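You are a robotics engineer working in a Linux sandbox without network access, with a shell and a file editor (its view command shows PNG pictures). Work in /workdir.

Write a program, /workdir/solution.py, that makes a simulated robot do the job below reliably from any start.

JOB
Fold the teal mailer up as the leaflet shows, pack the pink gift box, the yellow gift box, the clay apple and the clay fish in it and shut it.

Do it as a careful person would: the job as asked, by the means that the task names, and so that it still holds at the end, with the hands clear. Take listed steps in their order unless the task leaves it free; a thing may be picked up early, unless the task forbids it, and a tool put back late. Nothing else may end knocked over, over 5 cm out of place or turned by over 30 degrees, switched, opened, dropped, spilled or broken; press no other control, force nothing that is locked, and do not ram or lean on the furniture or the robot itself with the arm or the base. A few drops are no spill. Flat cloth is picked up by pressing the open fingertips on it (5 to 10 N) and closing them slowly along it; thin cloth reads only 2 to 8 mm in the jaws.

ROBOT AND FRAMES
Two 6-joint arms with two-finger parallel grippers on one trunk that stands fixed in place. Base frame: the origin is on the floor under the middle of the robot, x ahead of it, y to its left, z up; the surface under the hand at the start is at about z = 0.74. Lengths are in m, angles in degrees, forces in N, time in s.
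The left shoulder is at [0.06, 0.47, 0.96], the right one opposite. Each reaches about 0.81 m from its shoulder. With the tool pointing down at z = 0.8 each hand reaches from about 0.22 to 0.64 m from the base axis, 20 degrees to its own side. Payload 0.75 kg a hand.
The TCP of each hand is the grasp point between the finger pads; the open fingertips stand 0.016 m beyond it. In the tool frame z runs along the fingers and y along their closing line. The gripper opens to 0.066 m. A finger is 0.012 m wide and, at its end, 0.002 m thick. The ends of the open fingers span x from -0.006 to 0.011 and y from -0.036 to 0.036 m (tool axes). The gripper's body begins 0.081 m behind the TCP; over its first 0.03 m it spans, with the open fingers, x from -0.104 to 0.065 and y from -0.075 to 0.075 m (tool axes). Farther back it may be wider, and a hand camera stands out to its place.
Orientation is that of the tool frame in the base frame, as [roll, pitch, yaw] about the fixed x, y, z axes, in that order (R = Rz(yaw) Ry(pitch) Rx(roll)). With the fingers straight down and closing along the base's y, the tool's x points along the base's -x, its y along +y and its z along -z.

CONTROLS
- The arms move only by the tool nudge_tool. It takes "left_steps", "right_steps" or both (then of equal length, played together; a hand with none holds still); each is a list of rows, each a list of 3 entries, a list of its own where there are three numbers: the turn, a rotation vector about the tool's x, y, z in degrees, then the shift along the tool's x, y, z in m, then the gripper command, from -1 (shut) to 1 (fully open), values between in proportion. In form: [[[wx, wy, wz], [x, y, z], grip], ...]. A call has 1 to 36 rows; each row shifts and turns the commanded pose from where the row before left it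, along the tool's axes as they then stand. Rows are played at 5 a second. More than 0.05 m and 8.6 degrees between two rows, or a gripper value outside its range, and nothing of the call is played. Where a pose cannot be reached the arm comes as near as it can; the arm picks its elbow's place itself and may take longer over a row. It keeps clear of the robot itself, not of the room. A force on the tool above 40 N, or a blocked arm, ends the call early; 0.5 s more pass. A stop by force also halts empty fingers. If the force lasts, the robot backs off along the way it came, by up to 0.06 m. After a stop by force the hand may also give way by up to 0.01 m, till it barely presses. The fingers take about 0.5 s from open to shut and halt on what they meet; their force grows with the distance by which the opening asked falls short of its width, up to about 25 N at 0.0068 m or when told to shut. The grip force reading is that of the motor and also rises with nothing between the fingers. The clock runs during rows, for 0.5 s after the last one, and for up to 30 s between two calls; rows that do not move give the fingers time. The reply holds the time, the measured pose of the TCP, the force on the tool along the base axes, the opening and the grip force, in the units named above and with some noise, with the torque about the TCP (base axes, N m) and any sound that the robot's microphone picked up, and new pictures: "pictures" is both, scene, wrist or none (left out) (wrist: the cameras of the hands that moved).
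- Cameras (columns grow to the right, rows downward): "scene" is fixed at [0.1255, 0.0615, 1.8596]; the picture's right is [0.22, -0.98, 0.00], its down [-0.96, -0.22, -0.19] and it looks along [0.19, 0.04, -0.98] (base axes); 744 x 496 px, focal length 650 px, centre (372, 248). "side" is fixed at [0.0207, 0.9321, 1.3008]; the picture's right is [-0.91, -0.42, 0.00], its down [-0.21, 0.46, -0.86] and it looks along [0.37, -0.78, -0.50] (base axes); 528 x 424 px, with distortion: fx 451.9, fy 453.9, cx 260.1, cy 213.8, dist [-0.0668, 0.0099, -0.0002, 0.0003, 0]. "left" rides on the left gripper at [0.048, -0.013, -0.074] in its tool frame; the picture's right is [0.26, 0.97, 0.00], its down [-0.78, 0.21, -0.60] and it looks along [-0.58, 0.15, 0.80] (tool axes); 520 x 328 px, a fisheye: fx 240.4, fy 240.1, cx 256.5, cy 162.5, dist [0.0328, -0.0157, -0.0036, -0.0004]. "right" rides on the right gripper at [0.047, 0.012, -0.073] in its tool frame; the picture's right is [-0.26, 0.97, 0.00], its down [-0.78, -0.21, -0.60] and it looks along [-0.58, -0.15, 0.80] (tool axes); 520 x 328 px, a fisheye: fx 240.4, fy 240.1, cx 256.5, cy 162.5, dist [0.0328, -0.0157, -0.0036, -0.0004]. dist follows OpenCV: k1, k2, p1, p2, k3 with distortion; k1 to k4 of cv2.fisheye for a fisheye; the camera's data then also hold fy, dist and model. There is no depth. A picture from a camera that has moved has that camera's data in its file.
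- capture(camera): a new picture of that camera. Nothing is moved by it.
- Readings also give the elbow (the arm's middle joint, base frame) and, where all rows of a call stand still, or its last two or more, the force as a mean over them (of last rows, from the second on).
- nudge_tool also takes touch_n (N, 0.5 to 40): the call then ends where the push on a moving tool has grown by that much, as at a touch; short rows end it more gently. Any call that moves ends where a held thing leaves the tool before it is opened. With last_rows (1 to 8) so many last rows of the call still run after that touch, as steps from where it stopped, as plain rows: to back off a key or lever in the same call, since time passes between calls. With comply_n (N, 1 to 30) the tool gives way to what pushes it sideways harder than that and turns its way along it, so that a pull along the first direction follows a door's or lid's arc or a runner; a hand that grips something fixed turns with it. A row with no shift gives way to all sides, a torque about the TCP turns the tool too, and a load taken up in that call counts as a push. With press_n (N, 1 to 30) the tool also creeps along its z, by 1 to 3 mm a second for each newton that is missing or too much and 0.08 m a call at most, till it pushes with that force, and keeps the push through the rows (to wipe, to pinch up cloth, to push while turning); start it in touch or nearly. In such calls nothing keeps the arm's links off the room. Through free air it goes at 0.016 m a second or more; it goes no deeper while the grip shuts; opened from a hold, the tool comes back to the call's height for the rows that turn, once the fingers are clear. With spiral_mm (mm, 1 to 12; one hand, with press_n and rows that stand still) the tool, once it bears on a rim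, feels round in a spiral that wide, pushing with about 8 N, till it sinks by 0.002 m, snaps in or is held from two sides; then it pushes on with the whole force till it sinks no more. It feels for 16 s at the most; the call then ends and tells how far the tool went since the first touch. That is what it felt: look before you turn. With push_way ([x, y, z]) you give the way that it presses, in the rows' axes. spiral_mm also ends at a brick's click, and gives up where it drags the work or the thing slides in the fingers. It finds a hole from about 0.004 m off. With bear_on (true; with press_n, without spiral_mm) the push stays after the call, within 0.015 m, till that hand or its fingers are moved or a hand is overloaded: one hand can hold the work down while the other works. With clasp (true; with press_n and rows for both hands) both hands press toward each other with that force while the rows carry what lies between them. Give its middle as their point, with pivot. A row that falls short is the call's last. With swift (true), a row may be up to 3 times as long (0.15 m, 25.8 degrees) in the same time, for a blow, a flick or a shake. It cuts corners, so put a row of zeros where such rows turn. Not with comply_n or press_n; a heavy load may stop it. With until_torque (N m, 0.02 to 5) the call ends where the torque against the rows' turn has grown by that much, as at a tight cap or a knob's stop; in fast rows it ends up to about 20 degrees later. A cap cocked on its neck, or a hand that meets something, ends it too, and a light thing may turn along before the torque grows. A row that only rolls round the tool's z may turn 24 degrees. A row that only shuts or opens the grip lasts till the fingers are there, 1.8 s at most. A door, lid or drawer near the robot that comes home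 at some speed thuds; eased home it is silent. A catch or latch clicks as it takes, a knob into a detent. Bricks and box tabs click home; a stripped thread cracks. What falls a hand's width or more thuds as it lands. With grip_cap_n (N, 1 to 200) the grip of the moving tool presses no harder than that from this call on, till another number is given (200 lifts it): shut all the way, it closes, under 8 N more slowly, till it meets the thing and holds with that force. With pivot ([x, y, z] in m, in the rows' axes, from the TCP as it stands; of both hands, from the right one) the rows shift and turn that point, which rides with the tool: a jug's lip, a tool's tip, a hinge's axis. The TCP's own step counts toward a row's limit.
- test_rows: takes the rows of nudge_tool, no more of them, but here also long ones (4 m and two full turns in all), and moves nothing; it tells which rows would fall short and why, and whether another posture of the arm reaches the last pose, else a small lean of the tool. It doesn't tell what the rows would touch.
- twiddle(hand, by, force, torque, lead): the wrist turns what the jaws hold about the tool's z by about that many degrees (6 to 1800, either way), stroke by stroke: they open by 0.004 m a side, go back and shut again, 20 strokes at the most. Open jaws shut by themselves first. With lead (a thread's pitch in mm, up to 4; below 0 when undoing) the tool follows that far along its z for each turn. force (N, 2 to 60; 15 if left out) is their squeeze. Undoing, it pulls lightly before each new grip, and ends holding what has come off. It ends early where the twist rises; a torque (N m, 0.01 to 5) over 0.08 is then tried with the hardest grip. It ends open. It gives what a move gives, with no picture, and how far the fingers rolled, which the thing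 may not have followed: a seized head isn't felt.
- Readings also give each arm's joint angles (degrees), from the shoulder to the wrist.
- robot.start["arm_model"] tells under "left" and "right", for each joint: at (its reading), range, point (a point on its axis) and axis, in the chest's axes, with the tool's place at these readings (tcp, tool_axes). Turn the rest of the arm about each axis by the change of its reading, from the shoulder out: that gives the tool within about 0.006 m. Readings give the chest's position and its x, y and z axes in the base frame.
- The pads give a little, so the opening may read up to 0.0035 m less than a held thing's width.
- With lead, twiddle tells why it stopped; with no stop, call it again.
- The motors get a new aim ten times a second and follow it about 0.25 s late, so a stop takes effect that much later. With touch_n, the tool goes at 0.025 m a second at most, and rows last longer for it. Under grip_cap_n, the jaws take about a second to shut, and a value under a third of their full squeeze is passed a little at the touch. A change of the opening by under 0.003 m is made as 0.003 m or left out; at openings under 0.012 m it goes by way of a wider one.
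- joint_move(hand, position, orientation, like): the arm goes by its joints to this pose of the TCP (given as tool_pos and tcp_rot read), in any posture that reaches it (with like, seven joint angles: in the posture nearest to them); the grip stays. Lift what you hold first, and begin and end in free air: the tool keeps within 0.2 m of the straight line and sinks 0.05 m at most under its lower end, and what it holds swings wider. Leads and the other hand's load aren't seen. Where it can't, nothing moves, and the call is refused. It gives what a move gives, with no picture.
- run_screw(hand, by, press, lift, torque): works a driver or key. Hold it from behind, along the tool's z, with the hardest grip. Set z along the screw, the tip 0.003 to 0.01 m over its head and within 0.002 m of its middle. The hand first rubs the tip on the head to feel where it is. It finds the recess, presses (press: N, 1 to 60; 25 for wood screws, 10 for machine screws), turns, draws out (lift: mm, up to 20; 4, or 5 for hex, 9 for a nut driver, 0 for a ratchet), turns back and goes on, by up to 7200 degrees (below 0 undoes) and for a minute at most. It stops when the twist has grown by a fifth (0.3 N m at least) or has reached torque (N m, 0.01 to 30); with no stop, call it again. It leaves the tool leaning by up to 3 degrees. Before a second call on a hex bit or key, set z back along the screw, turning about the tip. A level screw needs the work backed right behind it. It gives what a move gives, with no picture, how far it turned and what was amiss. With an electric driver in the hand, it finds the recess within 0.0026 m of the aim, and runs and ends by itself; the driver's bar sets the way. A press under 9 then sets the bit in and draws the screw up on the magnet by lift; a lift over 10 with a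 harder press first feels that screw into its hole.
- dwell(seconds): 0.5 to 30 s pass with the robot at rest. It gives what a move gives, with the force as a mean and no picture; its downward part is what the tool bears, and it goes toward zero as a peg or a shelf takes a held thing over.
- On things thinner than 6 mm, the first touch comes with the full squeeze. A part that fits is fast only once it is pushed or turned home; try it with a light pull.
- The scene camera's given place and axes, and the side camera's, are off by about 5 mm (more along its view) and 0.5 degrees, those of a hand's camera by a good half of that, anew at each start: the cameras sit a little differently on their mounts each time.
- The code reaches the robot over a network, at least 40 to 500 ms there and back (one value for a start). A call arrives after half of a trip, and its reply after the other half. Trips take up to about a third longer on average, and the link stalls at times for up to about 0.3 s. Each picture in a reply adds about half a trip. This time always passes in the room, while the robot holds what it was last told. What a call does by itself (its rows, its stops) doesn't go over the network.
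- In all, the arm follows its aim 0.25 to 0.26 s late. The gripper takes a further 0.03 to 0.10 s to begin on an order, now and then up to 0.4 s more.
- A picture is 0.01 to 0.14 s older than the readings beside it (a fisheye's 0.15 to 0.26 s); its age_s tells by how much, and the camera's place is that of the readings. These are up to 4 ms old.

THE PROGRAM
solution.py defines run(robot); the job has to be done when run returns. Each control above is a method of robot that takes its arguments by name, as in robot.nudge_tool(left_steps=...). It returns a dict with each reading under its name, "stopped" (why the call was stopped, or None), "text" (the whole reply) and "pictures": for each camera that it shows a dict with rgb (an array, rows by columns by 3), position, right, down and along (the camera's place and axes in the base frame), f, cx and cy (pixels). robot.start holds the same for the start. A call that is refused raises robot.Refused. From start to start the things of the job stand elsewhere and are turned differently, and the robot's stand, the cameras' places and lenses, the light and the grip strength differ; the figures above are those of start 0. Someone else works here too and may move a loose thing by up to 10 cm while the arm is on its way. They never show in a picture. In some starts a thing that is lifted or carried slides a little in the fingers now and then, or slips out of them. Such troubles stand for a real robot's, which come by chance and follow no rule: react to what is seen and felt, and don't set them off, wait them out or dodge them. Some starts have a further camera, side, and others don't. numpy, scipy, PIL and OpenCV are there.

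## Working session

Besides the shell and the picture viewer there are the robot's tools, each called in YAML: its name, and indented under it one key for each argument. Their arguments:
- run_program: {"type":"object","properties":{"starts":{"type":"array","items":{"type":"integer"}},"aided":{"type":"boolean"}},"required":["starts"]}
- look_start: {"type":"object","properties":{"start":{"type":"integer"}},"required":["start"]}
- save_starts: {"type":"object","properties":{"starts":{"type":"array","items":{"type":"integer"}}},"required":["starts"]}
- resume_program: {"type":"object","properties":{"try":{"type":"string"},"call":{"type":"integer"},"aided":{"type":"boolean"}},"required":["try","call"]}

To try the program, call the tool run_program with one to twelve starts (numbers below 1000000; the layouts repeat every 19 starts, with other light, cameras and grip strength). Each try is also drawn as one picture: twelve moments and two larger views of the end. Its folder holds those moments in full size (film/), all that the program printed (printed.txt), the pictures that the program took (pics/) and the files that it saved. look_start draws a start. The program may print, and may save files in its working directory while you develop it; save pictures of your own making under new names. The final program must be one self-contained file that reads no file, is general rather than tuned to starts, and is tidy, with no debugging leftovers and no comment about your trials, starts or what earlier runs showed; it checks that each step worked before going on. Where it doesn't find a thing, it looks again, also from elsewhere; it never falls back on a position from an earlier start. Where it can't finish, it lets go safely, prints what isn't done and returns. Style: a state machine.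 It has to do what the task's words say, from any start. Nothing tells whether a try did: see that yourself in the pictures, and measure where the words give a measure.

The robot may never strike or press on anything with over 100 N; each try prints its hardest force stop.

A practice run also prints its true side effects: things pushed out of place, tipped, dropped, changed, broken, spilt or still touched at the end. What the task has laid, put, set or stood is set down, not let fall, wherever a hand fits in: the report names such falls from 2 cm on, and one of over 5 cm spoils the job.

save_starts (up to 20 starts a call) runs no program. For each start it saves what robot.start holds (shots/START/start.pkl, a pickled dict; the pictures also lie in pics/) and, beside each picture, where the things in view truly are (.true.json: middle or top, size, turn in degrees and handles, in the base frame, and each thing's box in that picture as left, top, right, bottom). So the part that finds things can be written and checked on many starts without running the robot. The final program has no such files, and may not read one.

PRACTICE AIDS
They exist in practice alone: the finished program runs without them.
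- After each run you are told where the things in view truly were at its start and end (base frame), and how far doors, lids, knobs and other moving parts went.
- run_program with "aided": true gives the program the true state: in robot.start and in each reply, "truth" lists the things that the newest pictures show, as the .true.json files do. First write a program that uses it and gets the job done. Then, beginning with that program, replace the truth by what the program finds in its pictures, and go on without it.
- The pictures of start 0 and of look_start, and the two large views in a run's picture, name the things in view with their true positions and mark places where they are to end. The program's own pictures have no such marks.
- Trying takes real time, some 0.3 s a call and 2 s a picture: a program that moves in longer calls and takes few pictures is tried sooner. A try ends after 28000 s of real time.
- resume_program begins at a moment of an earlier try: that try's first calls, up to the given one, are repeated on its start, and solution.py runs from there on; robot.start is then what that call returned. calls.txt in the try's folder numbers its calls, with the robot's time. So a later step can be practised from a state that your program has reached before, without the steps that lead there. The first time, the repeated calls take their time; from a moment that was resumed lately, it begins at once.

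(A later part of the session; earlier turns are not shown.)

```bash
cd /workdir && cat src/c_watching.py src/d_carrying.py
```

```text
# ---------------------------------------------------------------- looking

AHEAD = Frame.on_table(0, 0, -90)        # the axes of a mailer that squarely faces the robot
ASIDE = vec(240, -20, 130)               # where a hand can turn freely beside the mailer
NO_PUSH = np.zeros(3)
WATCHING = Way(vec(240, -30, 180), about_z(8) @ tool(90, 48, 180), OPEN, NO_PUSH)
BEHIND = Way(vec(235, 85, 150), about_z(34) @ tool(90, 55, 180), OPEN, NO_PUSH)
ABOVE = Way(vec(230, -30, 225), about_z(15) @ tool(90, 70, 180), OPEN, NO_PUSH)
GAUGING = [Way(vec(200, -10, 230), tool(180, 22, 180)), Way(vec(250, 0, 110), tool(180, 52, 180)),
           Way(vec(160, 40, 120), tool(235, 10, 225)), Way(vec(160, -40, 140), tool(140, 4, 140)),
           Way(vec(140, -60, 110), tool(70, 16, 140)), BEHIND, WATCHING]
LOOKOUTS = [Way(vec(480, 310, 240), tool(90), OPEN, NO_PUSH), Way(vec(330, 400, 260), tool(90, 15, 90), OPEN, NO_PUSH),
            Way(vec(170, 330, 290), tool(90, 15, 90), OPEN, NO_PUSH)]
CAMERAS = {"right": 1, "left": -1, "scene": None}
SCENE_ERRORS = vec(5, 5, 10, 0.5, 0.5, 0.5)                                 # likely sizes, as true_pose takes them
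ARM_ERRORS = vec(3, 3, 6, 0.3, 0.3, 0.3, 0.7, 0.7, 0.7, 4, 2, 4, 3, 3, 2)
LOOSE = {"front": 2, "back": 3, "lid": 3, "tuck": 2, "left wing": 2, "right wing": 2}


def mirrored(way, side):
    """A way that is written for the right side of the mailer, for that side or the left one."""
    flip = vec(side, 1, 1)
    return Way(None if way.tip is None else way.tip * flip,
               None if way.axes is None else way.axes * flip[:, None] * vec(1, side, 1),
               way.grip, None if way.push is None else way.push * flip)


def true_pose(view, errors):
    """Where a camera truly was, given the errors of its mount and, on a hand, of the arm's joints and base."""
    pose = view.given @ Frame(errors[:3], turn(errors[3:6]))
    if view.arm is None:
        return pose
    true, read = view.arm.chain(view.joints + errors[6:12])[0], view.arm.chain(view.joints)[0]
    return Frame(errors[12:]) @ true @ read.inverse() @ pose


class Watcher(Hands):
    """Keeps track of the mailer's place and folds, and of what the arms' and cameras' data are off by."""

    def __init__(self, robot):
        super().__init__(robot)
        self.errors = dict.fromkeys(CAMERAS, np.zeros(len(ARM_ERRORS)))
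        self.shape, self.things, self.latched, self.packed = None, {}, set(), set()
        self.expected = {}               # for the folds being worked: the least, the likely and the largest angle

    @property
    def mailer(self):
        return self.shape.mailer

    @property
    def folds(self):
        return {name: self.shape.folds.get(name, 0.0) for name in PANELS}

    @property
    def stance(self):
        """A place near the mailer's, square to the robot, which both hands can look at."""
        x, y, _ = self.mailer.origin
        return Frame.on_table(np.clip(x, 350, 390), np.clip(y * 0.7, -110, 110), -90)

    def assume(self, folds):
        self.shape = Shape(self.mailer, {**self.folds, **folds})

    def go(self, frame, ways, **options):
        if not self.move(frame, ways, **options):
            raise Stopped(self.reply["stopped"] or "a pose was out of reach")

    def both(self, frame, ways, **options):
        """Moves the hands as each other's mirror image."""
        self.go(frame, {side: [mirrored(way, side) for way in ways] for side in SIDES}, **options)

    def view(self, camera):
        view = View(self.robot.capture(camera=camera)["pictures"][camera])
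        view.camera, view.arm = camera, self.arms.get(CAMERAS[camera])
        view.joints = view.arm and view.arm.joints
        view.pose = true_pose(view, self.errors[camera])
        return view

    def calibrate(self, views):
        """Finds what the arms and cameras are off by from views of the flat blank; tells how well they fit."""
        def split(values):
            parts = np.split(values, np.cumsum([3, len(ARM_ERRORS), len(ARM_ERRORS)]))
            return self.shape.changed(dict(zip(("x", "y", "yaw"), parts[0]))), dict(zip(CAMERAS, parts[1:]))

        def arrange(values):
            shape, errors = split(values)
            return shape, [true_pose(view, errors[view.camera]) for view in views]

        spreads = np.r_[15, 15, 2, ARM_ERRORS, ARM_ERRORS, SCENE_ERRORS]
        values, good = fit_edges(views, arrange, spreads, (36, 26, 18, 12, 8, 5, 3, 3))
        self.shape, self.errors = split(values)
        for arm in self.arms.values():
            _, offsets, arm.shift = np.split(self.errors[arm.name], [6, 12])
            arm.aim, arm.offsets = arm.aim + offsets - arm.offsets, offsets
        return good

    def gauge(self):
        """Takes pictures of the flat blank from many poses of the hands, and calibrates by them."""
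        views = []
        for way in GAUGING:
            self.both(self.stance, [way], by_joints=True)
            views += [self.view("right"), self.view("left")]
        views.append(self.view("scene"))
        self.shape = search(views[-1], self.shape, range(-30, 31, 6), 120)
        return self.calibrate(views)

    def locate(self, views):
        """Finds the mailer again in views, of which the scene camera's is the last."""
        scene, ranges = views[-1], {name: (low, high) for name, (low, _, high) in self.expected.items()}
        worked = Shape(self.mailer, {**self.folds, **{name: mid for name, (_, mid, _) in self.expected.items()}})
        fits = []
        for moved, guess in product((False, True), (worked, self.shape) if ranges else (worked,)):
            fits.append(follow(views, search(scene, guess, range(-60, 61, 6), 140) if moved else guess, LOOSE, ranges))
            if scene.misfit(fits[-1]) < 0.04:
                break
        self.shape, self.expected = min(fits, key=lambda fit: sum(view.misfit(fit) for view in views)), {}

    def look(self):
        """Looks at the mailer from both sides and from the top; after a fold, from further places that show it."""
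        views = []
        for way in [ABOVE] * ("tuck" in self.expected) + [BEHIND] * bool(self.expected) + [WATCHING]:
            self.both(self.stance, [way], by_joints=True)
            if self.adrift:
                self.realign()
            views += [self.view("right"), self.view("left")]
        self.locate(views + [self.view("scene")])

    def found(self, name, at):
        """Notes where a thing was seen, if it was: on the table, or within the walls of the finished mailer."""
        if at and len(self.latched) == 2 and np.all(np.abs(self.mailer.local(at.place)[:2]) < (75, 48)):
            self.packed.add(name)
        elif at:
            self.things[name] = at
        return bool(at)

    def seek(self, names):
        """Looks all over the table for things, from further places while one of them is missing."""
        for way in LOOKOUTS:
            self.both(AHEAD, [way], by_joints=True)
            for camera, side in reversed(CAMERAS.items()):
                view = self.view(camera)
                area = ((480, 0), (280, 590)) if side is None else ((450, view.pose.origin[1]), (250, 240))
                names = [name for name in names if not self.found(name, view.spot(name, *area))]
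                if not names:
                    return
        raise Trouble(f"the {names[0]} is nowhere to be seen")


# ---------------------------------------------------------------- carrying

GROUND = Frame.on_table(0, 0, 0)
HAND_CORNERS = np.array([(x, y, z) for xs, ys, zs in (
    ((-32, 22), (-75, 75), (-81,)), ((-104, 65), (-25, 25), (-81, -120)), ((-30, 30), (-32, 32), (-215,)))
    for x in xs for y in ys for z in zs]) - TIP
STAND_EDGE, STAND_TOP = 200.0, 110.0     # the hands keep ahead of the robot's stand or above it
GRIP_HEIGHT, CARRY, HOVER, OVER_WALL, TRAVEL = 4.0, 42.0, 70.0, 88.0, 125.0     # heights of the fingertips
GENTLE_GRIP, FULL_GRIP = 5.0, 200.0
WORK_ZONE = 360.0                        # the things lie farther out than this while the mailer is folded
PARKING = [(x, y) for y in (410, 460) for x in (390, 320, 460)]
DRAG_SPOTS = [(u * su, v * sv) for u, v in ((122, 0), (115, 84), (65, 88), (0, 88), (50, 0))
              for su in SIDES for sv in ENDS] + [(u, 170) for u in (-55, 0, 55)]

Grasp = namedtuple("Grasp", "twist lean")
Grasp.__doc__ = "The angle from a thing's length to the hand's camera block, and the fingers' lean toward that block."
Slot = namedtuple("Slot", "u v twist lean")
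SLOTS = {
    "pink gift box": Slot(25, 28, 90, -20),
    "clay apple": Slot(-34, 29, 0, -20),
    "yellow gift box": Slot(25, -19, 90, 0),
    "clay fish": Slot(-34, -18, 0, 0),
}


def hand_for(name):
    return int(np.sign(SLOTS[name].u))


def is_round(name):
    return THINGS[name].length < 1.15 * THINGS[name].width


def parking_grasps(name):
    twists = range(0, 360, 30) if is_round(name) else range(0, 360, 90) if THINGS[name].square else \
        [twist + off for twist in (0, 180) for off in (0, -30, 30)]
    return [Grasp(twist, lean) for twist in twists for lean in (0, 15, -15, 25, -25, 35, -35)]


def packing_grasps(name):
    slot = SLOTS[name]
    return [Grasp(slot.twist + twist, slot.lean) for twist in range(0, 360, 30 if is_round(name) else 180)]


def grasp_axes(grasp, at):
    return tool(at.heading + grasp.twist, grasp.lean, at.heading + grasp.twist)


def over(at, height):
    return vec(*at.place[:2], height)


class Carrier(Watcher):
    """The moves that carry the four things and slide the flat blank."""

    def __init__(self, robot):
        super().__init__(robot)
        self.lag, self.held = dict.fromkeys(SIDES, 11.0), None

    def effort(self, name, grasp, at):
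        """How awkward it is to hold a thing this way where `at` says; infinite if the hand cannot."""
        arm, axes = self.arms[hand_for(name)], grasp_axes(grasp, at)
        corners = Frame(over(at, GRIP_HEIGHT), axes)(HAND_CORNERS)
        postures = [arm.joints_for(GROUND(over(at, height)), axes, NEUTRAL) for height in (GRIP_HEIGHT, TRAVEL)]
        if any(q is None or q[1] > 66 or abs(q[3]) > 100 or q[4] < 15 or abs(q[5]) > 160 for q in postures) \
                or np.any((corners[:, 0] < STAND_EDGE) & (corners[:, 2] < STAND_TOP)):
            return np.inf
        fingers = at.place[:2] + np.outer((-38, 38), axes[:2, 1])
        crowding = sum(np.maximum(48 - np.linalg.norm(fingers - other.place[:2], axis=1), 0).sum()
                       for other_name, other in self.things.items() if other_name != name)
        askew = 0 if is_round(name) else abs(wrap(grasp.twist, 90))
        return abs(grasp.lean) + askew + 0.1 * abs(postures[0][5]) + 4 * crowding \
            + 0.3 * max(corners[:, 0].max() - 520, 0)

    def easiest(self, name, grasps, at):
        efforts = [self.effort(name, grasp, at) for grasp in grasps]
        return grasps[int(np.argmin(efforts))] if np.isfinite(min(efforts)) else None

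    def hover(self, name, grasps):
        """Brings a hand over a thing, until its camera confirms the place; gives the grasp and its axes."""
        side = hand_for(name)
        for _ in range(4):
            before = self.things.pop(name)
            grasp = self.easiest(name, grasps, before)
            if grasp is None:
                raise Stopped(f"the {name} is out of reach")
            self.go(GROUND, {side: [Way(over(before, TRAVEL), grasp_axes(grasp, before), OPEN, NO_PUSH)]}, by_joints=True)
            self.go(GROUND, {side: [Way(over(before, HOVER)), Way()]})
            at = self.view(SIDES[side]).spot(name, before.place[:2], (140, 140), cell=1.0)
            if at is None:
                raise Stopped(f"the {name} is not where it was")
            twisted = 0 if is_round(name) else wrap(at.heading - before.heading, 180)
            self.things[name] = at = at._replace(heading=before.heading + twisted)
            if np.linalg.norm(at.place - before.place) < 15 and abs(twisted) < 15:
                return grasp, grasp_axes(grasp, at)
        raise Stopped(f"the {name} does not lie still")

    def pick(self, name, grasps):
        """Takes a thing gently and lifts it; gives the grasp."""
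        side = hand_for(name)
        grasp, axes = self.hover(name, grasps)
        at = self.things.pop(name)
        self.go(GROUND, {side: [Way(over(at, 32), axes), Way(over(at, 14)), Way()]}, step=12)
        if GROUND.local(self.arms[side].pose.origin)[2] > 18:
            raise Stopped(f"the fingers came down on the {name}")
        self.go(GROUND, {side: [Way(over(at, GRIP_HEIGHT)), Way()]}, step=5)
        self.go(GROUND, {side: [Way(grip=SHUT)] + [Way()] * 5}, grip_cap_n=GENTLE_GRIP)
        self.held = name
        self.check_hold()
        self.go(GROUND, {side: [Way(over(at, CARRY)), Way()]}, step=12)
        self.check_hold()
        return grasp

    def check_hold(self):
        name, thing = self.held, THINGS[self.held]
        if not thing.width - 14 < self.arms[hand_for(name)].width < thing.length + 7:
            self.held = None
            raise Stopped(f"the {name} is not in the fingers")

    def set_down(self, frame, tip):
        """Lowers the held thing until it stands, lets go and rises again."""
        side = hand_for(self.held)
        self.go(frame, {side: [Way(tip + 12 * UP)]}, step=15)
        self.check_hold()
        self.go(frame, {side: [Way(tip, push=-1.5 * UP), Way(), Way()]}, step=4)
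        self.held = None
        self.arms[side].grip = opening(min(self.arms[side].width + 11, FULL_OPENING))
        self.go(frame, {side: [Way()] * 4}, grip_cap_n=FULL_GRIP)
        self.go(frame, {side: [Way(tip + 25 * UP, push=NO_PUSH), Way(vec(*tip[:2], TRAVEL))]}, step=20)

    def park(self, name):
        """Moves a thing out of the hands' way, to where it is easily taken for packing."""
        side = hand_for(name)
        grasp = self.pick(name, parking_grasps(name))
        places = [Sighting(GROUND(vec(x, -side * y, 0)), way) for x, y in PARKING for way in range(0, 360, 30)]

        def cost(at):
            nearest = min((np.linalg.norm(other.place - at.place) for other in self.things.values()), default=np.inf)
            return self.effort(name, grasp, at) + 10 * max(100 - nearest, 0) + 0.3 * abs(at.place[1]) \
                + min(self.effort(name, later, at) for later in packing_grasps(name))

        at = min(places, key=cost)
        self.go(GROUND, {side: [Way(over(at, CARRY), grasp_axes(grasp, at))]}, step=20, by_joints=True)
        self.set_down(GROUND, over(at, GRIP_HEIGHT))
        self.found(name, self.view(SIDES[side]).spot(name, at.place[:2], (140, 140), cell=1.0))

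    def pack(self, name):
        """Sets a thing on its place in the mailer."""
        side, slot = hand_for(name), SLOTS[name]
        beside = vec(side * 190, slot.v - 10, 0)
        self.pick(name, packing_grasps(name))
        self.go(self.mailer, {side: [Way(beside + CARRY * UP, tool(270, slot.lean, 270))]}, step=20, by_joints=True)
        self.check_hold()
        self.go(self.mailer, {side: [Way(vec(side * 150, beside[1], OVER_WALL)), Way(vec(slot.u, slot.v, OVER_WALL)),
                                     Way()]}, step=15)
        self.set_down(self.mailer, vec(slot.u, slot.v, BOARD + GRIP_HEIGHT))
        self.found(name, self.view(SIDES[side]).spot(name, self.mailer.origin[:2], (100, 110), BOARD, cell=1.0))
        self.go(self.mailer, {side: [Way(vec(side * ASIDE[0], beside[1], TRAVEL))]})
        self.look()

    def slide_blank(self, goal):
        """Slides the blank toward a place with a fingertip of each hand; these lag, so they go a little far."""
        start, flat = self.mailer, self.folds["back"] < 10
        twist, shift = np.clip(wrap(goal.yaw - start.yaw), -40, 40), goal.origin - start.origin
        stages = [Frame.on_table(*(start.origin + shift * share)[:2], start.yaw + twist * share)
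                  for share in np.linspace(0, 1, 6)]
        axes = {side: AHEAD.axes @ mirrored(Way(axes=tool(90 if flat else 0, 30, 180)), side).axes for side in SIDES}

        def leverage(side, spot):
            track = np.array([stage(spot) for stage in stages])
            if track[:, 0].min() < 280 or any(self.arms[side].joints_for(tip, axes[side], NEUTRAL) is None
                                              for tip in [*track, track[-1] + vec(20, 0, 0)]):
                return -np.inf
            return np.min([-side * (tip - stage.origin)[1] for tip, stage in zip(track, stages)])

        choice = [vec(u, v, BOARD) for u, v in DRAG_SPOTS if flat or v == 0]
        spots = {side: max(choice, key=lambda spot: leverage(side, spot)) for side in SIDES}
        drifts = {side: stages[-1](spot) - start(spot) for side, spot in spots.items()}
        ahead = {side: drift / max(np.linalg.norm(drift), 6) for side, drift in drifts.items()}

        def tip(side, stage, height=0.0, force=0.0, pull=0.0):
            lead = ahead[side] * self.lag[side] * (stage is not start)
            return Way(stage(spots[side]) + lead + height * UP, axes[side], SHUT, force * (pull * ahead[side] - UP))

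        def play(*ways, **options):
            self.go(Frame(), {side: [tip(side, *way) for way in ways] for side in SIDES}, **options)

        play((start, 110), by_joints=True)
        play((start, 11), step=20)
        play((start, 0, 3), (start, 0, 8), (start, 0, 8), step=3)
        play(*[(stage, 0, 8, 0.3) for stage in stages], (stages[-1], 0, 8), (stages[-1], 0, 8), step=6)
        play((stages[-1], 5), (stages[-1], 110), step=20)
        self.shape = Shape(stages[-1], self.folds)
        self.look()
        for side, spot in spots.items():
            self.lag[side] = np.clip(self.lag[side] + 0.6 * (stages[-1](spot) - self.mailer(spot)) @ ahead[side], 0, 25)
```

```bash
cd /workdir && cat src/e_folding.py
```

```text
# ---------------------------------------------------------------- folding

NEAR_PLACE = Frame.on_table(383, -92, -90)   # here the flat lid stays clear of the leaflet
WORK_PLACE = Frame.on_table(390, 0, -90)     # here the hands stay clear of the robot's stand
WALL_HOLD = vec(-46, -WALL_HINGE, 9)     # where the holding hand clamps the front wall
WALL_HOLD_AXES = tool(180, 12, 0)
BASE_HOLD = Way(vec(5, -20, 4), tool(0, 36, 0), opening(50))
FRONT_HOLD = Way(vec(10, -86, 4), to_front(5) @ tool(0, 22, 0), opening(24))     # presses the flat front wall down


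def finger_at(point, axes, width, toward, push=NO_PUSH):
    """The way that puts the tip of the finger which lies farther `toward` on a point."""
    across = axes[:, 1] * np.sign(axes[:, 1] @ heading(toward))
    return Way(point - across * width / 2, axes, opening(width), push)


def on_panel(name, u, v, folds):
    """A point on the outer face of a panel, and the panel's axes."""
    frame = panel_frames(folds)[name]
    return frame(vec(u, v, 0)), frame.axes


def swung(point, angle, end=1):
    """Where a point of the flat blank goes as all behind the back wall's hinge, or the front wall's, turns up."""
    hinge = vec(0, end * WALL_HINGE, BOARD / 2)
    return hinge + to_front(angle) @ (point - hinge)


def behind_wing(angle, u, force=0, under=None, end=1):
    """The way that lays one finger behind the wing, with the lid swung up by `angle`."""
    normal = to_front(angle) @ UP
    axes = tool(90, 50, 180) @ about_z(-min(angle, 100))
    under = 12 * max(0, 1 - angle / 90) if under is None else under
    tip = swung(vec(u, WALL_HINGE + 128, 0), angle, end) - normal * under + axes[:, 1] * FULL_OPENING / 2
    return Way(tip, axes, OPEN, normal * force)


def on_inner_wall(outer, top, inner, distance):
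    """A point just off the right inner wall's outer face, `distance` from its crease, and the way it gives."""
    point, axes = on_panel("right inner", INNER_HINGE + distance, -3,
                           {"right outer": outer, "right top": top, "right inner": inner})
    return point - axes[:, 2], axes[:, 2]


def astride(u, z, width=None, push=NO_PUSH):
    """The way that holds the fingers across a side wall; they are shut if no width is given."""
    return Way(vec(u, -3, z), to_front(20) @ tool(270), SHUT if width is None else opening(width), push)


class Folder(Carrier):
    """The folding moves. Each is written for the right hand at work on the right side, the left one holding."""

    def off(self, place, reach, twist):
        """Whether the mailer is farther from a place than this, or more turned."""
        return np.any(np.abs(self.mailer.origin - place.origin)[:2] > reach) \
            or abs(wrap(self.mailer.yaw - place.yaw)) > twist

    def act(self, side, work=None, hold=None, **options):
        paths = {s: [mirrored(way, side) for way in ways] for s, ways in ((side, work), (-side, hold)) if ways}
        self.go(self.mailer, paths, **options)

    def squeeze(self, side, work, hold=None, **options):
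        """Like act, for closing the fingers on card that gives way, which the robot may take for a lost hold."""
        for _ in range(4):
            try:
                return self.act(side, work, hold, **options)
            except Stopped as reason:
                if "left the tool" not in str(reason):
                    raise
                self.act(side, hold=[Way()])
        raise Stopped("the fingers found no hold")

    def where(self, side):
        """Where the fingertips of one hand are, as on the right side of the mailer."""
        return self.mailer.local(self.arms[side].pose.origin) * vec(side, 1, 1)

    def aside(self, side, work=None, hold=None):
        """Turns the hands, beside the mailer, into the poses that these ways have."""
        self.act(side, work and [Way(ASIDE, work.axes, work.grip, NO_PUSH)],
                 hold and [Way(ASIDE * vec(-1, 1, 1), hold.axes, hold.grip, NO_PUSH)], by_joints=True)

    def hold_down(self, side, way, force, work=None):
        """Sets the holding hand down, and presses from where it has truly come to rest."""
        over = way.tip + vec(0, -6, 95)
        self.act(side, hold=[Way(over, way.axes, way.grip)])
        self.act(side, work, [Way(way.tip + 11 * UP)], step=20)
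        self.act(side, hold=[Way(way.tip, push=-5 * UP)], step=2.5)
        arm = self.arms[-side]
        arm.aim = arm.joints + arm.offsets
        self.act(side, hold=[Way(push=-force * UP * 0.7), Way(push=-force * UP), Way()])

    def let_go(self, side, work=None):
        """Takes the holding hand up and aside."""
        at = self.mailer.local(self.arms[-side].goal.origin) * vec(side, 1, 1)
        self.act(side, work, [Way(at + 6 * UP, push=NO_PUSH), Way(at + vec(-10, -6, 95)), Way(ASIDE * vec(-1, 1, 1))])

    def hold_wall(self, side, work=None):
        """Holds the mailer down by its front wall, which the fingers clamp upright."""
        holding = Way(WALL_HOLD + vec(0, -6, 91), WALL_HOLD_AXES, opening(60))
        self.aside(side, work and work[0], holding)
        self.act(side, hold=[holding])
        self.act(side, work, [Way(WALL_HOLD + vec(0, -4, 31)), Way(WALL_HOLD + 24 * UP)], step=20)
        self.act(side, hold=[Way(grip=opening(width)) for width in (45, 30, 18, 12, 12)] + [Way(WALL_HOLD)], step=8)
        self.act(side, hold=[Way(grip=opening(width)) for width in (6, 0, 0)])
        self.act(side, hold=[Way(push=-force * UP) for force in (8, 15, 22, 22)])

    def release_wall(self, side):
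        self.act(side, hold=[Way(push=NO_PUSH), Way(grip=opening(14)), Way(), Way(), Way(WALL_HOLD + 24 * UP),
                             Way(grip=opening(40))])
        self.let_go(side)

    def leave_wall(self, side):
        """Takes the working hand aside, and slides the mailer back to the working place before letting it go."""
        self.act(side, [Way(ASIDE)], [Way(push=NO_PUSH)])
        if self.off(WORK_PLACE, 6, 2):
            self.shape = Shape(WORK_PLACE, self.folds)
            self.act(side, hold=[Way(WALL_HOLD + UP, WALL_HOLD_AXES), Way(), Way()], step=4, swing=2)
        self.release_wall(side)

    def fetch_back(self, side):
        """Brings a mailer with upright walls back to the working place."""
        self.hold_wall(side)
        self.leave_wall(side)
        self.look()

    def crease_lid(self):
        """Lifts a wing's edge by friction until the lid's crease gives, which leaves a gap under the wing."""
        corner, outward = vec(112, 215.4, 0), heading(71)
        steep = turn(np.cross(UP, outward) * 8) @ tool(161, 28, 161)

        def edge(angle, along=0.0, across=0.0, off=0.0, up=0.0):
            point = swung(corner + outward * off, angle) + UP * (2 + up)
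            return finger_at(point, steep, FULL_OPENING, 71, to_front(angle) @ (UP * across - outward * along))

        self.expected = {"lid": (-3, 11, 40), "back": (-3, 0, 20)}
        self.aside(1, edge(0), BASE_HOLD)
        self.act(1, [edge(0, off=9, up=70)])
        self.hold_down(1, BASE_HOLD, 25, [edge(0, off=9, up=15), edge(0, across=-3, off=9)])
        self.act(1, [edge(0, 0, -3), edge(0, 9, -2), Way(), Way()], [Way(), Way(push=4 * outward - 25 * UP)], step=4)
        self.act(1, [edge(0.5, 9), edge(12, 9, 2), edge(20, 9, 2), edge(33, 8, 2)], step=3)
        self.act(1, [edge(22, 3), edge(14, off=12), edge(14, off=18, up=70)], [Way(push=-20 * UP)], step=8)
        self.let_go(1, [Way(ASIDE)])
        self.look()

    def slip_under_wing(self, holding, force):
        """Holds the blank down, and slips a finger into the gap under the right wing."""
        self.aside(1, behind_wing(0, 155), holding)
        self.hold_down(1, holding, force, [behind_wing(0, 165, under=-70), behind_wing(0, 150, under=-15)])
        self.act(1, [behind_wing(0, 146, under=-4), behind_wing(0, 114, under=-4)], step=8)

    def crease_front(self):
        """With the front wall held down, lifts all the rest by a wing, which leaves a gap under that wall."""
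        self.expected = {"front": (-3, 18, 50), "lid": (-3, 11, 40), "back": (-3, 0, 40)}
        self.slip_under_wing(FRONT_HOLD, 22)
        self.act(1, [behind_wing(4, 104, 1, 2, -1), behind_wing(9, 96, 1, 6, -1)], step=6)
        self.act(1, [behind_wing(angle, 94, 1.5, 8, -1) for angle in (20, 30, 40, 52)], step=10)
        self.wait(4)
        self.act(1, [behind_wing(angle, u, 0, 8, -1) for angle, u in ((40, 98), (25, 106), (12, 125), (10, 175))], step=15)
        self.let_go(1, [behind_wing(10, 175, under=-60, end=-1), Way(ASIDE)])
        self.look()

    def lift_lid(self):
        """Swings the lid up by a wing until the back wall's crease gives."""
        self.expected = {"back": (0, 30, 70), "lid": (-5, 11, 50)}
        self.slip_under_wing(BASE_HOLD, 24)
        self.act(1, [behind_wing(6, 104, 1, 2), behind_wing(14, 96, 2)], step=6)
        self.act(1, [behind_wing(angle, u, 2.5) for angle, u in ((25, 94), (40, 96), (55, 102), (70, 108), (80, 110))],
                 step=8)
        self.act(1, [behind_wing(angle, u) for angle, u in ((65, 112), (50, 115), (35, 170))], step=14)
        self.let_go(1, [Way(ASIDE)])
        self.look()

    def raise_front(self):
        """Hooks a finger under the front wall's edge, then bends the wall far over so that it stays upright."""
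        steep, leaning = to_front(8) @ tool(180, 18, 180), to_front(10) @ tool(180, 35, 180)

        def at(v, z, push=NO_PUSH, axes=steep, width=FULL_OPENING):
            return finger_at(vec(24, v, z), axes, width, 270, push)

        def face(angle, force):
            point, axes = on_panel("front", 24, -WALL_HINGE - 44, {"front": angle})
            return at(point[1], point[2] + 4, force * axes[:, 2], leaning, 26)

        holding = Way(vec(-12, 26, 6), tool(5, 40, 5) @ about_z(-12), opening(28))
        self.expected = {"front": (0, 85, 100), "left front ear": (-45, -5, 10), "right front ear": (-45, -5, 10)}
        self.aside(1, at(0, 0), holding)
        self.act(1, [at(-126, 70)])
        self.hold_down(1, holding, 25, [at(-126, 25), at(-123, 4)])
        self.act(1, [at(-112, 5, vec(0, 1, 0)), at(-104, 16, vec(0, 3, 1)), at(-95, 28, vec(0, 4, 1)),
                     at(-80, 38, vec(0, 4, 1), leaning, 46), at(-61, 44, vec(0, 4, 0), leaning, 26)],
                 [Way(push=vec(0, -3, -25))], step=6)
        self.act(1, [face(105, 5), face(120, 5), face(135, 5), face(150, 7)], step=6)
        self.wait(10)
        self.act(1, [face(angle, 0) for angle in range(135, 59, -15)], step=12)
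        self.let_go(1, [at(-90, 100, axes=leaning, width=26), Way(ASIDE)])
        self.look()

    def raise_back(self):
        """Bends the back wall far over, with a finger behind one of the lid's wings, so that it stays upright."""
        holding = Way(vec(-138, -12, 7), tool(0, 50, 0), OPEN)
        self.expected = {"back": (20, 82, 110), "lid": (-5, 12, 50),
                         "left back ear": (-45, -10, 20), "right back ear": (-45, -10, 20)}
        self.aside(1, behind_wing(25, 0), holding)
        self.hold_down(1, holding, 28, [behind_wing(25, 170), behind_wing(25, 105)])
        self.act(1, [behind_wing(angle, 94, 2.5) for angle in (45, 60, 75, 90, 105, 120, 132, 143, 154)], step=8)
        self.wait(10)
        self.act(1, [behind_wing(angle, u) for angle, u in ((135, 95), (120, 100), (100, 110), (80, 118), (74, 170))],
                 step=12)
        self.let_go(1, [Way(ASIDE)])
        self.look()

    def fold_ears(self, side):
        """Swings the two ears of one side far in, so that they stay square to their walls."""
        def ear(end, angle, force=0, r=44, z=14):
            along, normal = vec(cosd(angle), -end * sind(angle), 0), vec(sind(angle), end * cosd(angle), 0)
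            poses = ((151, 45, 195), (88, 50, 168)) if end > 0 else ((124, 48, 163), (150, 42, 168))
            axes = tool(*(np.interp(angle, (0, 148), pair) for pair in zip(*poses)))
            return Way(vec(EAR_HINGE, 60 * end, z) + along * r + normal * 5, axes, SHUT, -normal * force)

        self.expected = {"front": (55, 78, 100), "back": (55, 78, 100),
                         **{f"{SIDES[side]} {end} ear": (-30, 90, 130) for end in ENDS.values()}}
        self.hold_wall(side, [ear(1, -30, r=110, z=60)])
        for end in (1, -1):
            self.act(side, [ear(end, 0, r=72, z=25), ear(end, -32, r=68), ear(end, -32)], step=20)
            self.act(side, [ear(end, angle, 2.5) for angle in (-15, 0, 20, 40, 60, 80, 100, 120, 135, 148)], step=8)
            self.wait(8)
            self.act(side, [ear(end, angle) for angle in (120, 95, 70)] + [ear(end, 40, r=90, z=30)], step=15)
        self.leave_wall(side)
        self.look()

    def set_back_wall(self, side):
        """Nudges the back wall upright again, which the ears have pushed out."""
        self.aside(side, behind_wing(76, 0))
        self.act(side, [behind_wing(76, 170), behind_wing(76, 105)], step=20)
        self.act(side, [behind_wing(104, 105, 1.5)] + [Way()] * 4, step=8)
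        self.act(side, [behind_wing(82, 108), behind_wing(82, 170), Way(ASIDE)], step=20)

    def slip_under_side(self, side):
        """Lifts the held mailer a little, to get a finger under the flat side wall."""
        def flat(u, z):
            return finger_at(vec(u, -3, z), tool(90, 42, 180), FULL_OPENING, 0)

        self.act(side, [flat(250, 40), flat(240, 14)], [Way(push=NO_PUSH), Way(WALL_HOLD + 34 * UP)], step=8)
        self.act(side, [flat(230, 7), flat(196, 7)], step=8)
        self.act(side, hold=[Way(WALL_HOLD)], step=6)
        self.act(side, hold=[Way(push=-force * UP) for force in (8, 15, 22, 22)])

    def bend_side(self, side):
        """Bends a side wall's two outer creases; the second one goes farthest with the wall let back out."""
        def under(outer, top, distance, force, lean, along=0):
            point, normal = on_inner_wall(outer, top, 12, distance)
            return finger_at(point, tool(90, lean, 180), FULL_OPENING, 0, normal * force + about_y(90) @ normal * along)

        name = SIDES[side]
        raised = self.folds[f"{name} outer"]
        start = under(raised - 18, 0, 22, 0, 42)
        self.expect_side(side, 48, 58, 5)
        self.hold_wall(side)
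        self.aside(side, start)
        if raised < 25:
            self.slip_under_side(side)
        else:
            self.act(side, [start._replace(tip=start.tip - 70 * start.axes[:, 2]), start], step=12)
        self.act(side, [under(outer, 14, 22, 2, max(42, 33 + outer / 5)) for outer in (20, 32, 45, 60, 75)
                        if outer > min(raised, 70)], step=6)
        self.act(side, [under(90, 10, 23, 4, 50, 1), under(90, 22, 23, 7, 50, 3), under(90, 38, 21, 7, 50, 3),
                        under(90, 55, 17, 7, 50, 2), under(90, 70, 14, 7, 50, 2)], step=4)
        self.act(side, [under(84, 74, 13, 8, 48, 2), under(76, 84, 13, 8, 45, 2), under(68, 94, 13, 8, 42, 2),
                        under(58, 104, 13, 8, 40, 1), under(48, 114, 13, 8, 38)], step=3)
        self.wait(3)
        self.act(side, [under(48, 87, 13, 0, 40), under(45, 57, 13, 0, 42), Way(vec(150, -3, 110))], step=10)
        self.leave_wall(side)
        self.look()

    def expect_side(self, side, outer, top, inner):
        name, walls = SIDES[side], (75, 88, 92) if self.latched else (55, 80, 92)
        self.expected = {f"{name} outer": (0, outer, 92), f"{name} top": (0, top, 100),
                         f"{name} inner": (0, inner, 110), "front": walls, "back": walls}

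    def roll_side(self, side):
        """Stands the outer wall against the ears and rolls the inner wall over them, down into the mailer."""
        def over(outer, top, inner, distance, force, lean, width=None):
            point, normal = on_inner_wall(outer, top, inner, distance)
            return finger_at(point + vec(1, 0, 0), to_front(20) @ tool(270, lean, 180), width or 98 - point[0], 180,
                             normal * force)

        start = over(36, 58, 5, 12, 0, 15, 45)
        self.aside(side, start)
        self.act(side, [Way(vec(185, -3, 95)), start], step=20)
        self.act(side, [over(55, 60, 5, 12, 1, 15, 45), over(75, 63, 6, 13, 2, 15, 45), over(90, 68, 8, 15, 3, 15, 40)],
                 step=6)
        self.act(side, [over(90, 82, 14, 18, 5, 14), over(90, 90, 30, 22, 6, 11), over(90, 90, 55, 26, 5, 6)], step=3)
        self.act(side, [astride(81, 36, 34), astride(80, 10, 36), Way()], step=4)

    def note_latch(self, side):
        """Takes a side wall as finished, and the walls that it holds as upright."""
        self.latched.add(side)
        self.assume({f"{SIDES[side]} {part}": 90 for part in ("outer", "top", "inner", "front ear", "back ear")})
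        self.expected = {"front": (75, 88, 92), "back": (75, 88, 92), "lid": (-25, self.folds["lid"], 25)}

    def seat_tabs(self, side):
        """Pinches the inner wall's foot over the slots and presses the wall home, listening for its two tabs."""
        for way in (astride(83, 10, 26), astride(85, 11, 20), astride(90, 12)):
            self.squeeze(side, [way, Way(), Way(), Way()])
        self.squeeze(side, [Way()] * 4, grip_cap_n=8)
        wall = self.where(side)[0]
        self.squeeze(side, [Way(push=-10 * UP), astride(wall, 8, push=-22 * UP)] + [Way()] * 5)
        if self.clicks >= 2:
            self.note_latch(side)
        self.squeeze(side, [astride(wall, 8), Way()])
        self.act(side, [astride(wall, 10, 30), Way(), Way(), Way()], grip_cap_n=FULL_GRIP)
        self.act(side, [astride(wall, 78, 30)], step=15)
        self.act(side, [astride(wall - 2, 76), Way(), Way(), Way()])
        self.act(side, [astride(wall - 2, 64, push=-3 * UP), Way()], step=2.5)
        self.act(side, [Way(push=-force * UP) for force in (8, 13, 18, 22, 26, 26, 26)])
        self.act(side, [Way(push=NO_PUSH), astride(wall, 85)], step=15)
        if self.clicks >= 2:
            self.note_latch(side)
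        self.leave_wall(side)
        self.look()

    def fold_side(self, side):
        """Makes the double wall of one side."""
        self.clicks = 0
        self.expect_side(side, 90, 90, 90)
        self.hold_wall(side)
        if not self.latched:
            self.set_back_wall(side)
        self.roll_side(side)
        self.seat_tabs(side)

    def seat_side(self, side):
        """Presses home a double wall that stands but has not clicked."""
        self.expect_side(side, 90, 90, 90)
        self.hold_wall(side)
        self.aside(side, astride(0, 0, 44))
        self.act(side, [astride(185, 95, 44), astride(80, 85, 44), astride(80, 10, 36), Way()], step=10)
        self.seat_tabs(side)

    def open_lid(self, side):
        """Bends the lid back, out of the way, with the fingers astride its edge."""
        def front(lid, u=68, gap=0.0, force=0):
            frame = panel_frames({"back": 88, "lid": lid})["lid"]
            axes = tool(90, 50, 180) @ about_z(-90 - 0.6 * lid)
            return finger_at(frame(vec(u, LID_HINGE + 72, BOARD + gap)), axes, FULL_OPENING, 270,
                             -frame.axes[:, 2] * force)

        start = self.folds["lid"] - 6
        self.expected = {"lid": (-30, -8, 25)}
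        self.hold_wall(side)
        self.aside(side, front(start))
        self.act(side, [front(start, 160, 32), front(start, gap=32)], step=20)
        self.act(side, [front(lid, force=3) for lid in np.linspace(start, -30, 4)], step=8)
        self.wait(3)
        self.act(side, [front(-5, gap=28), front(-5, 160, 28)], step=20)
        self.leave_wall(side)
        self.look()
```

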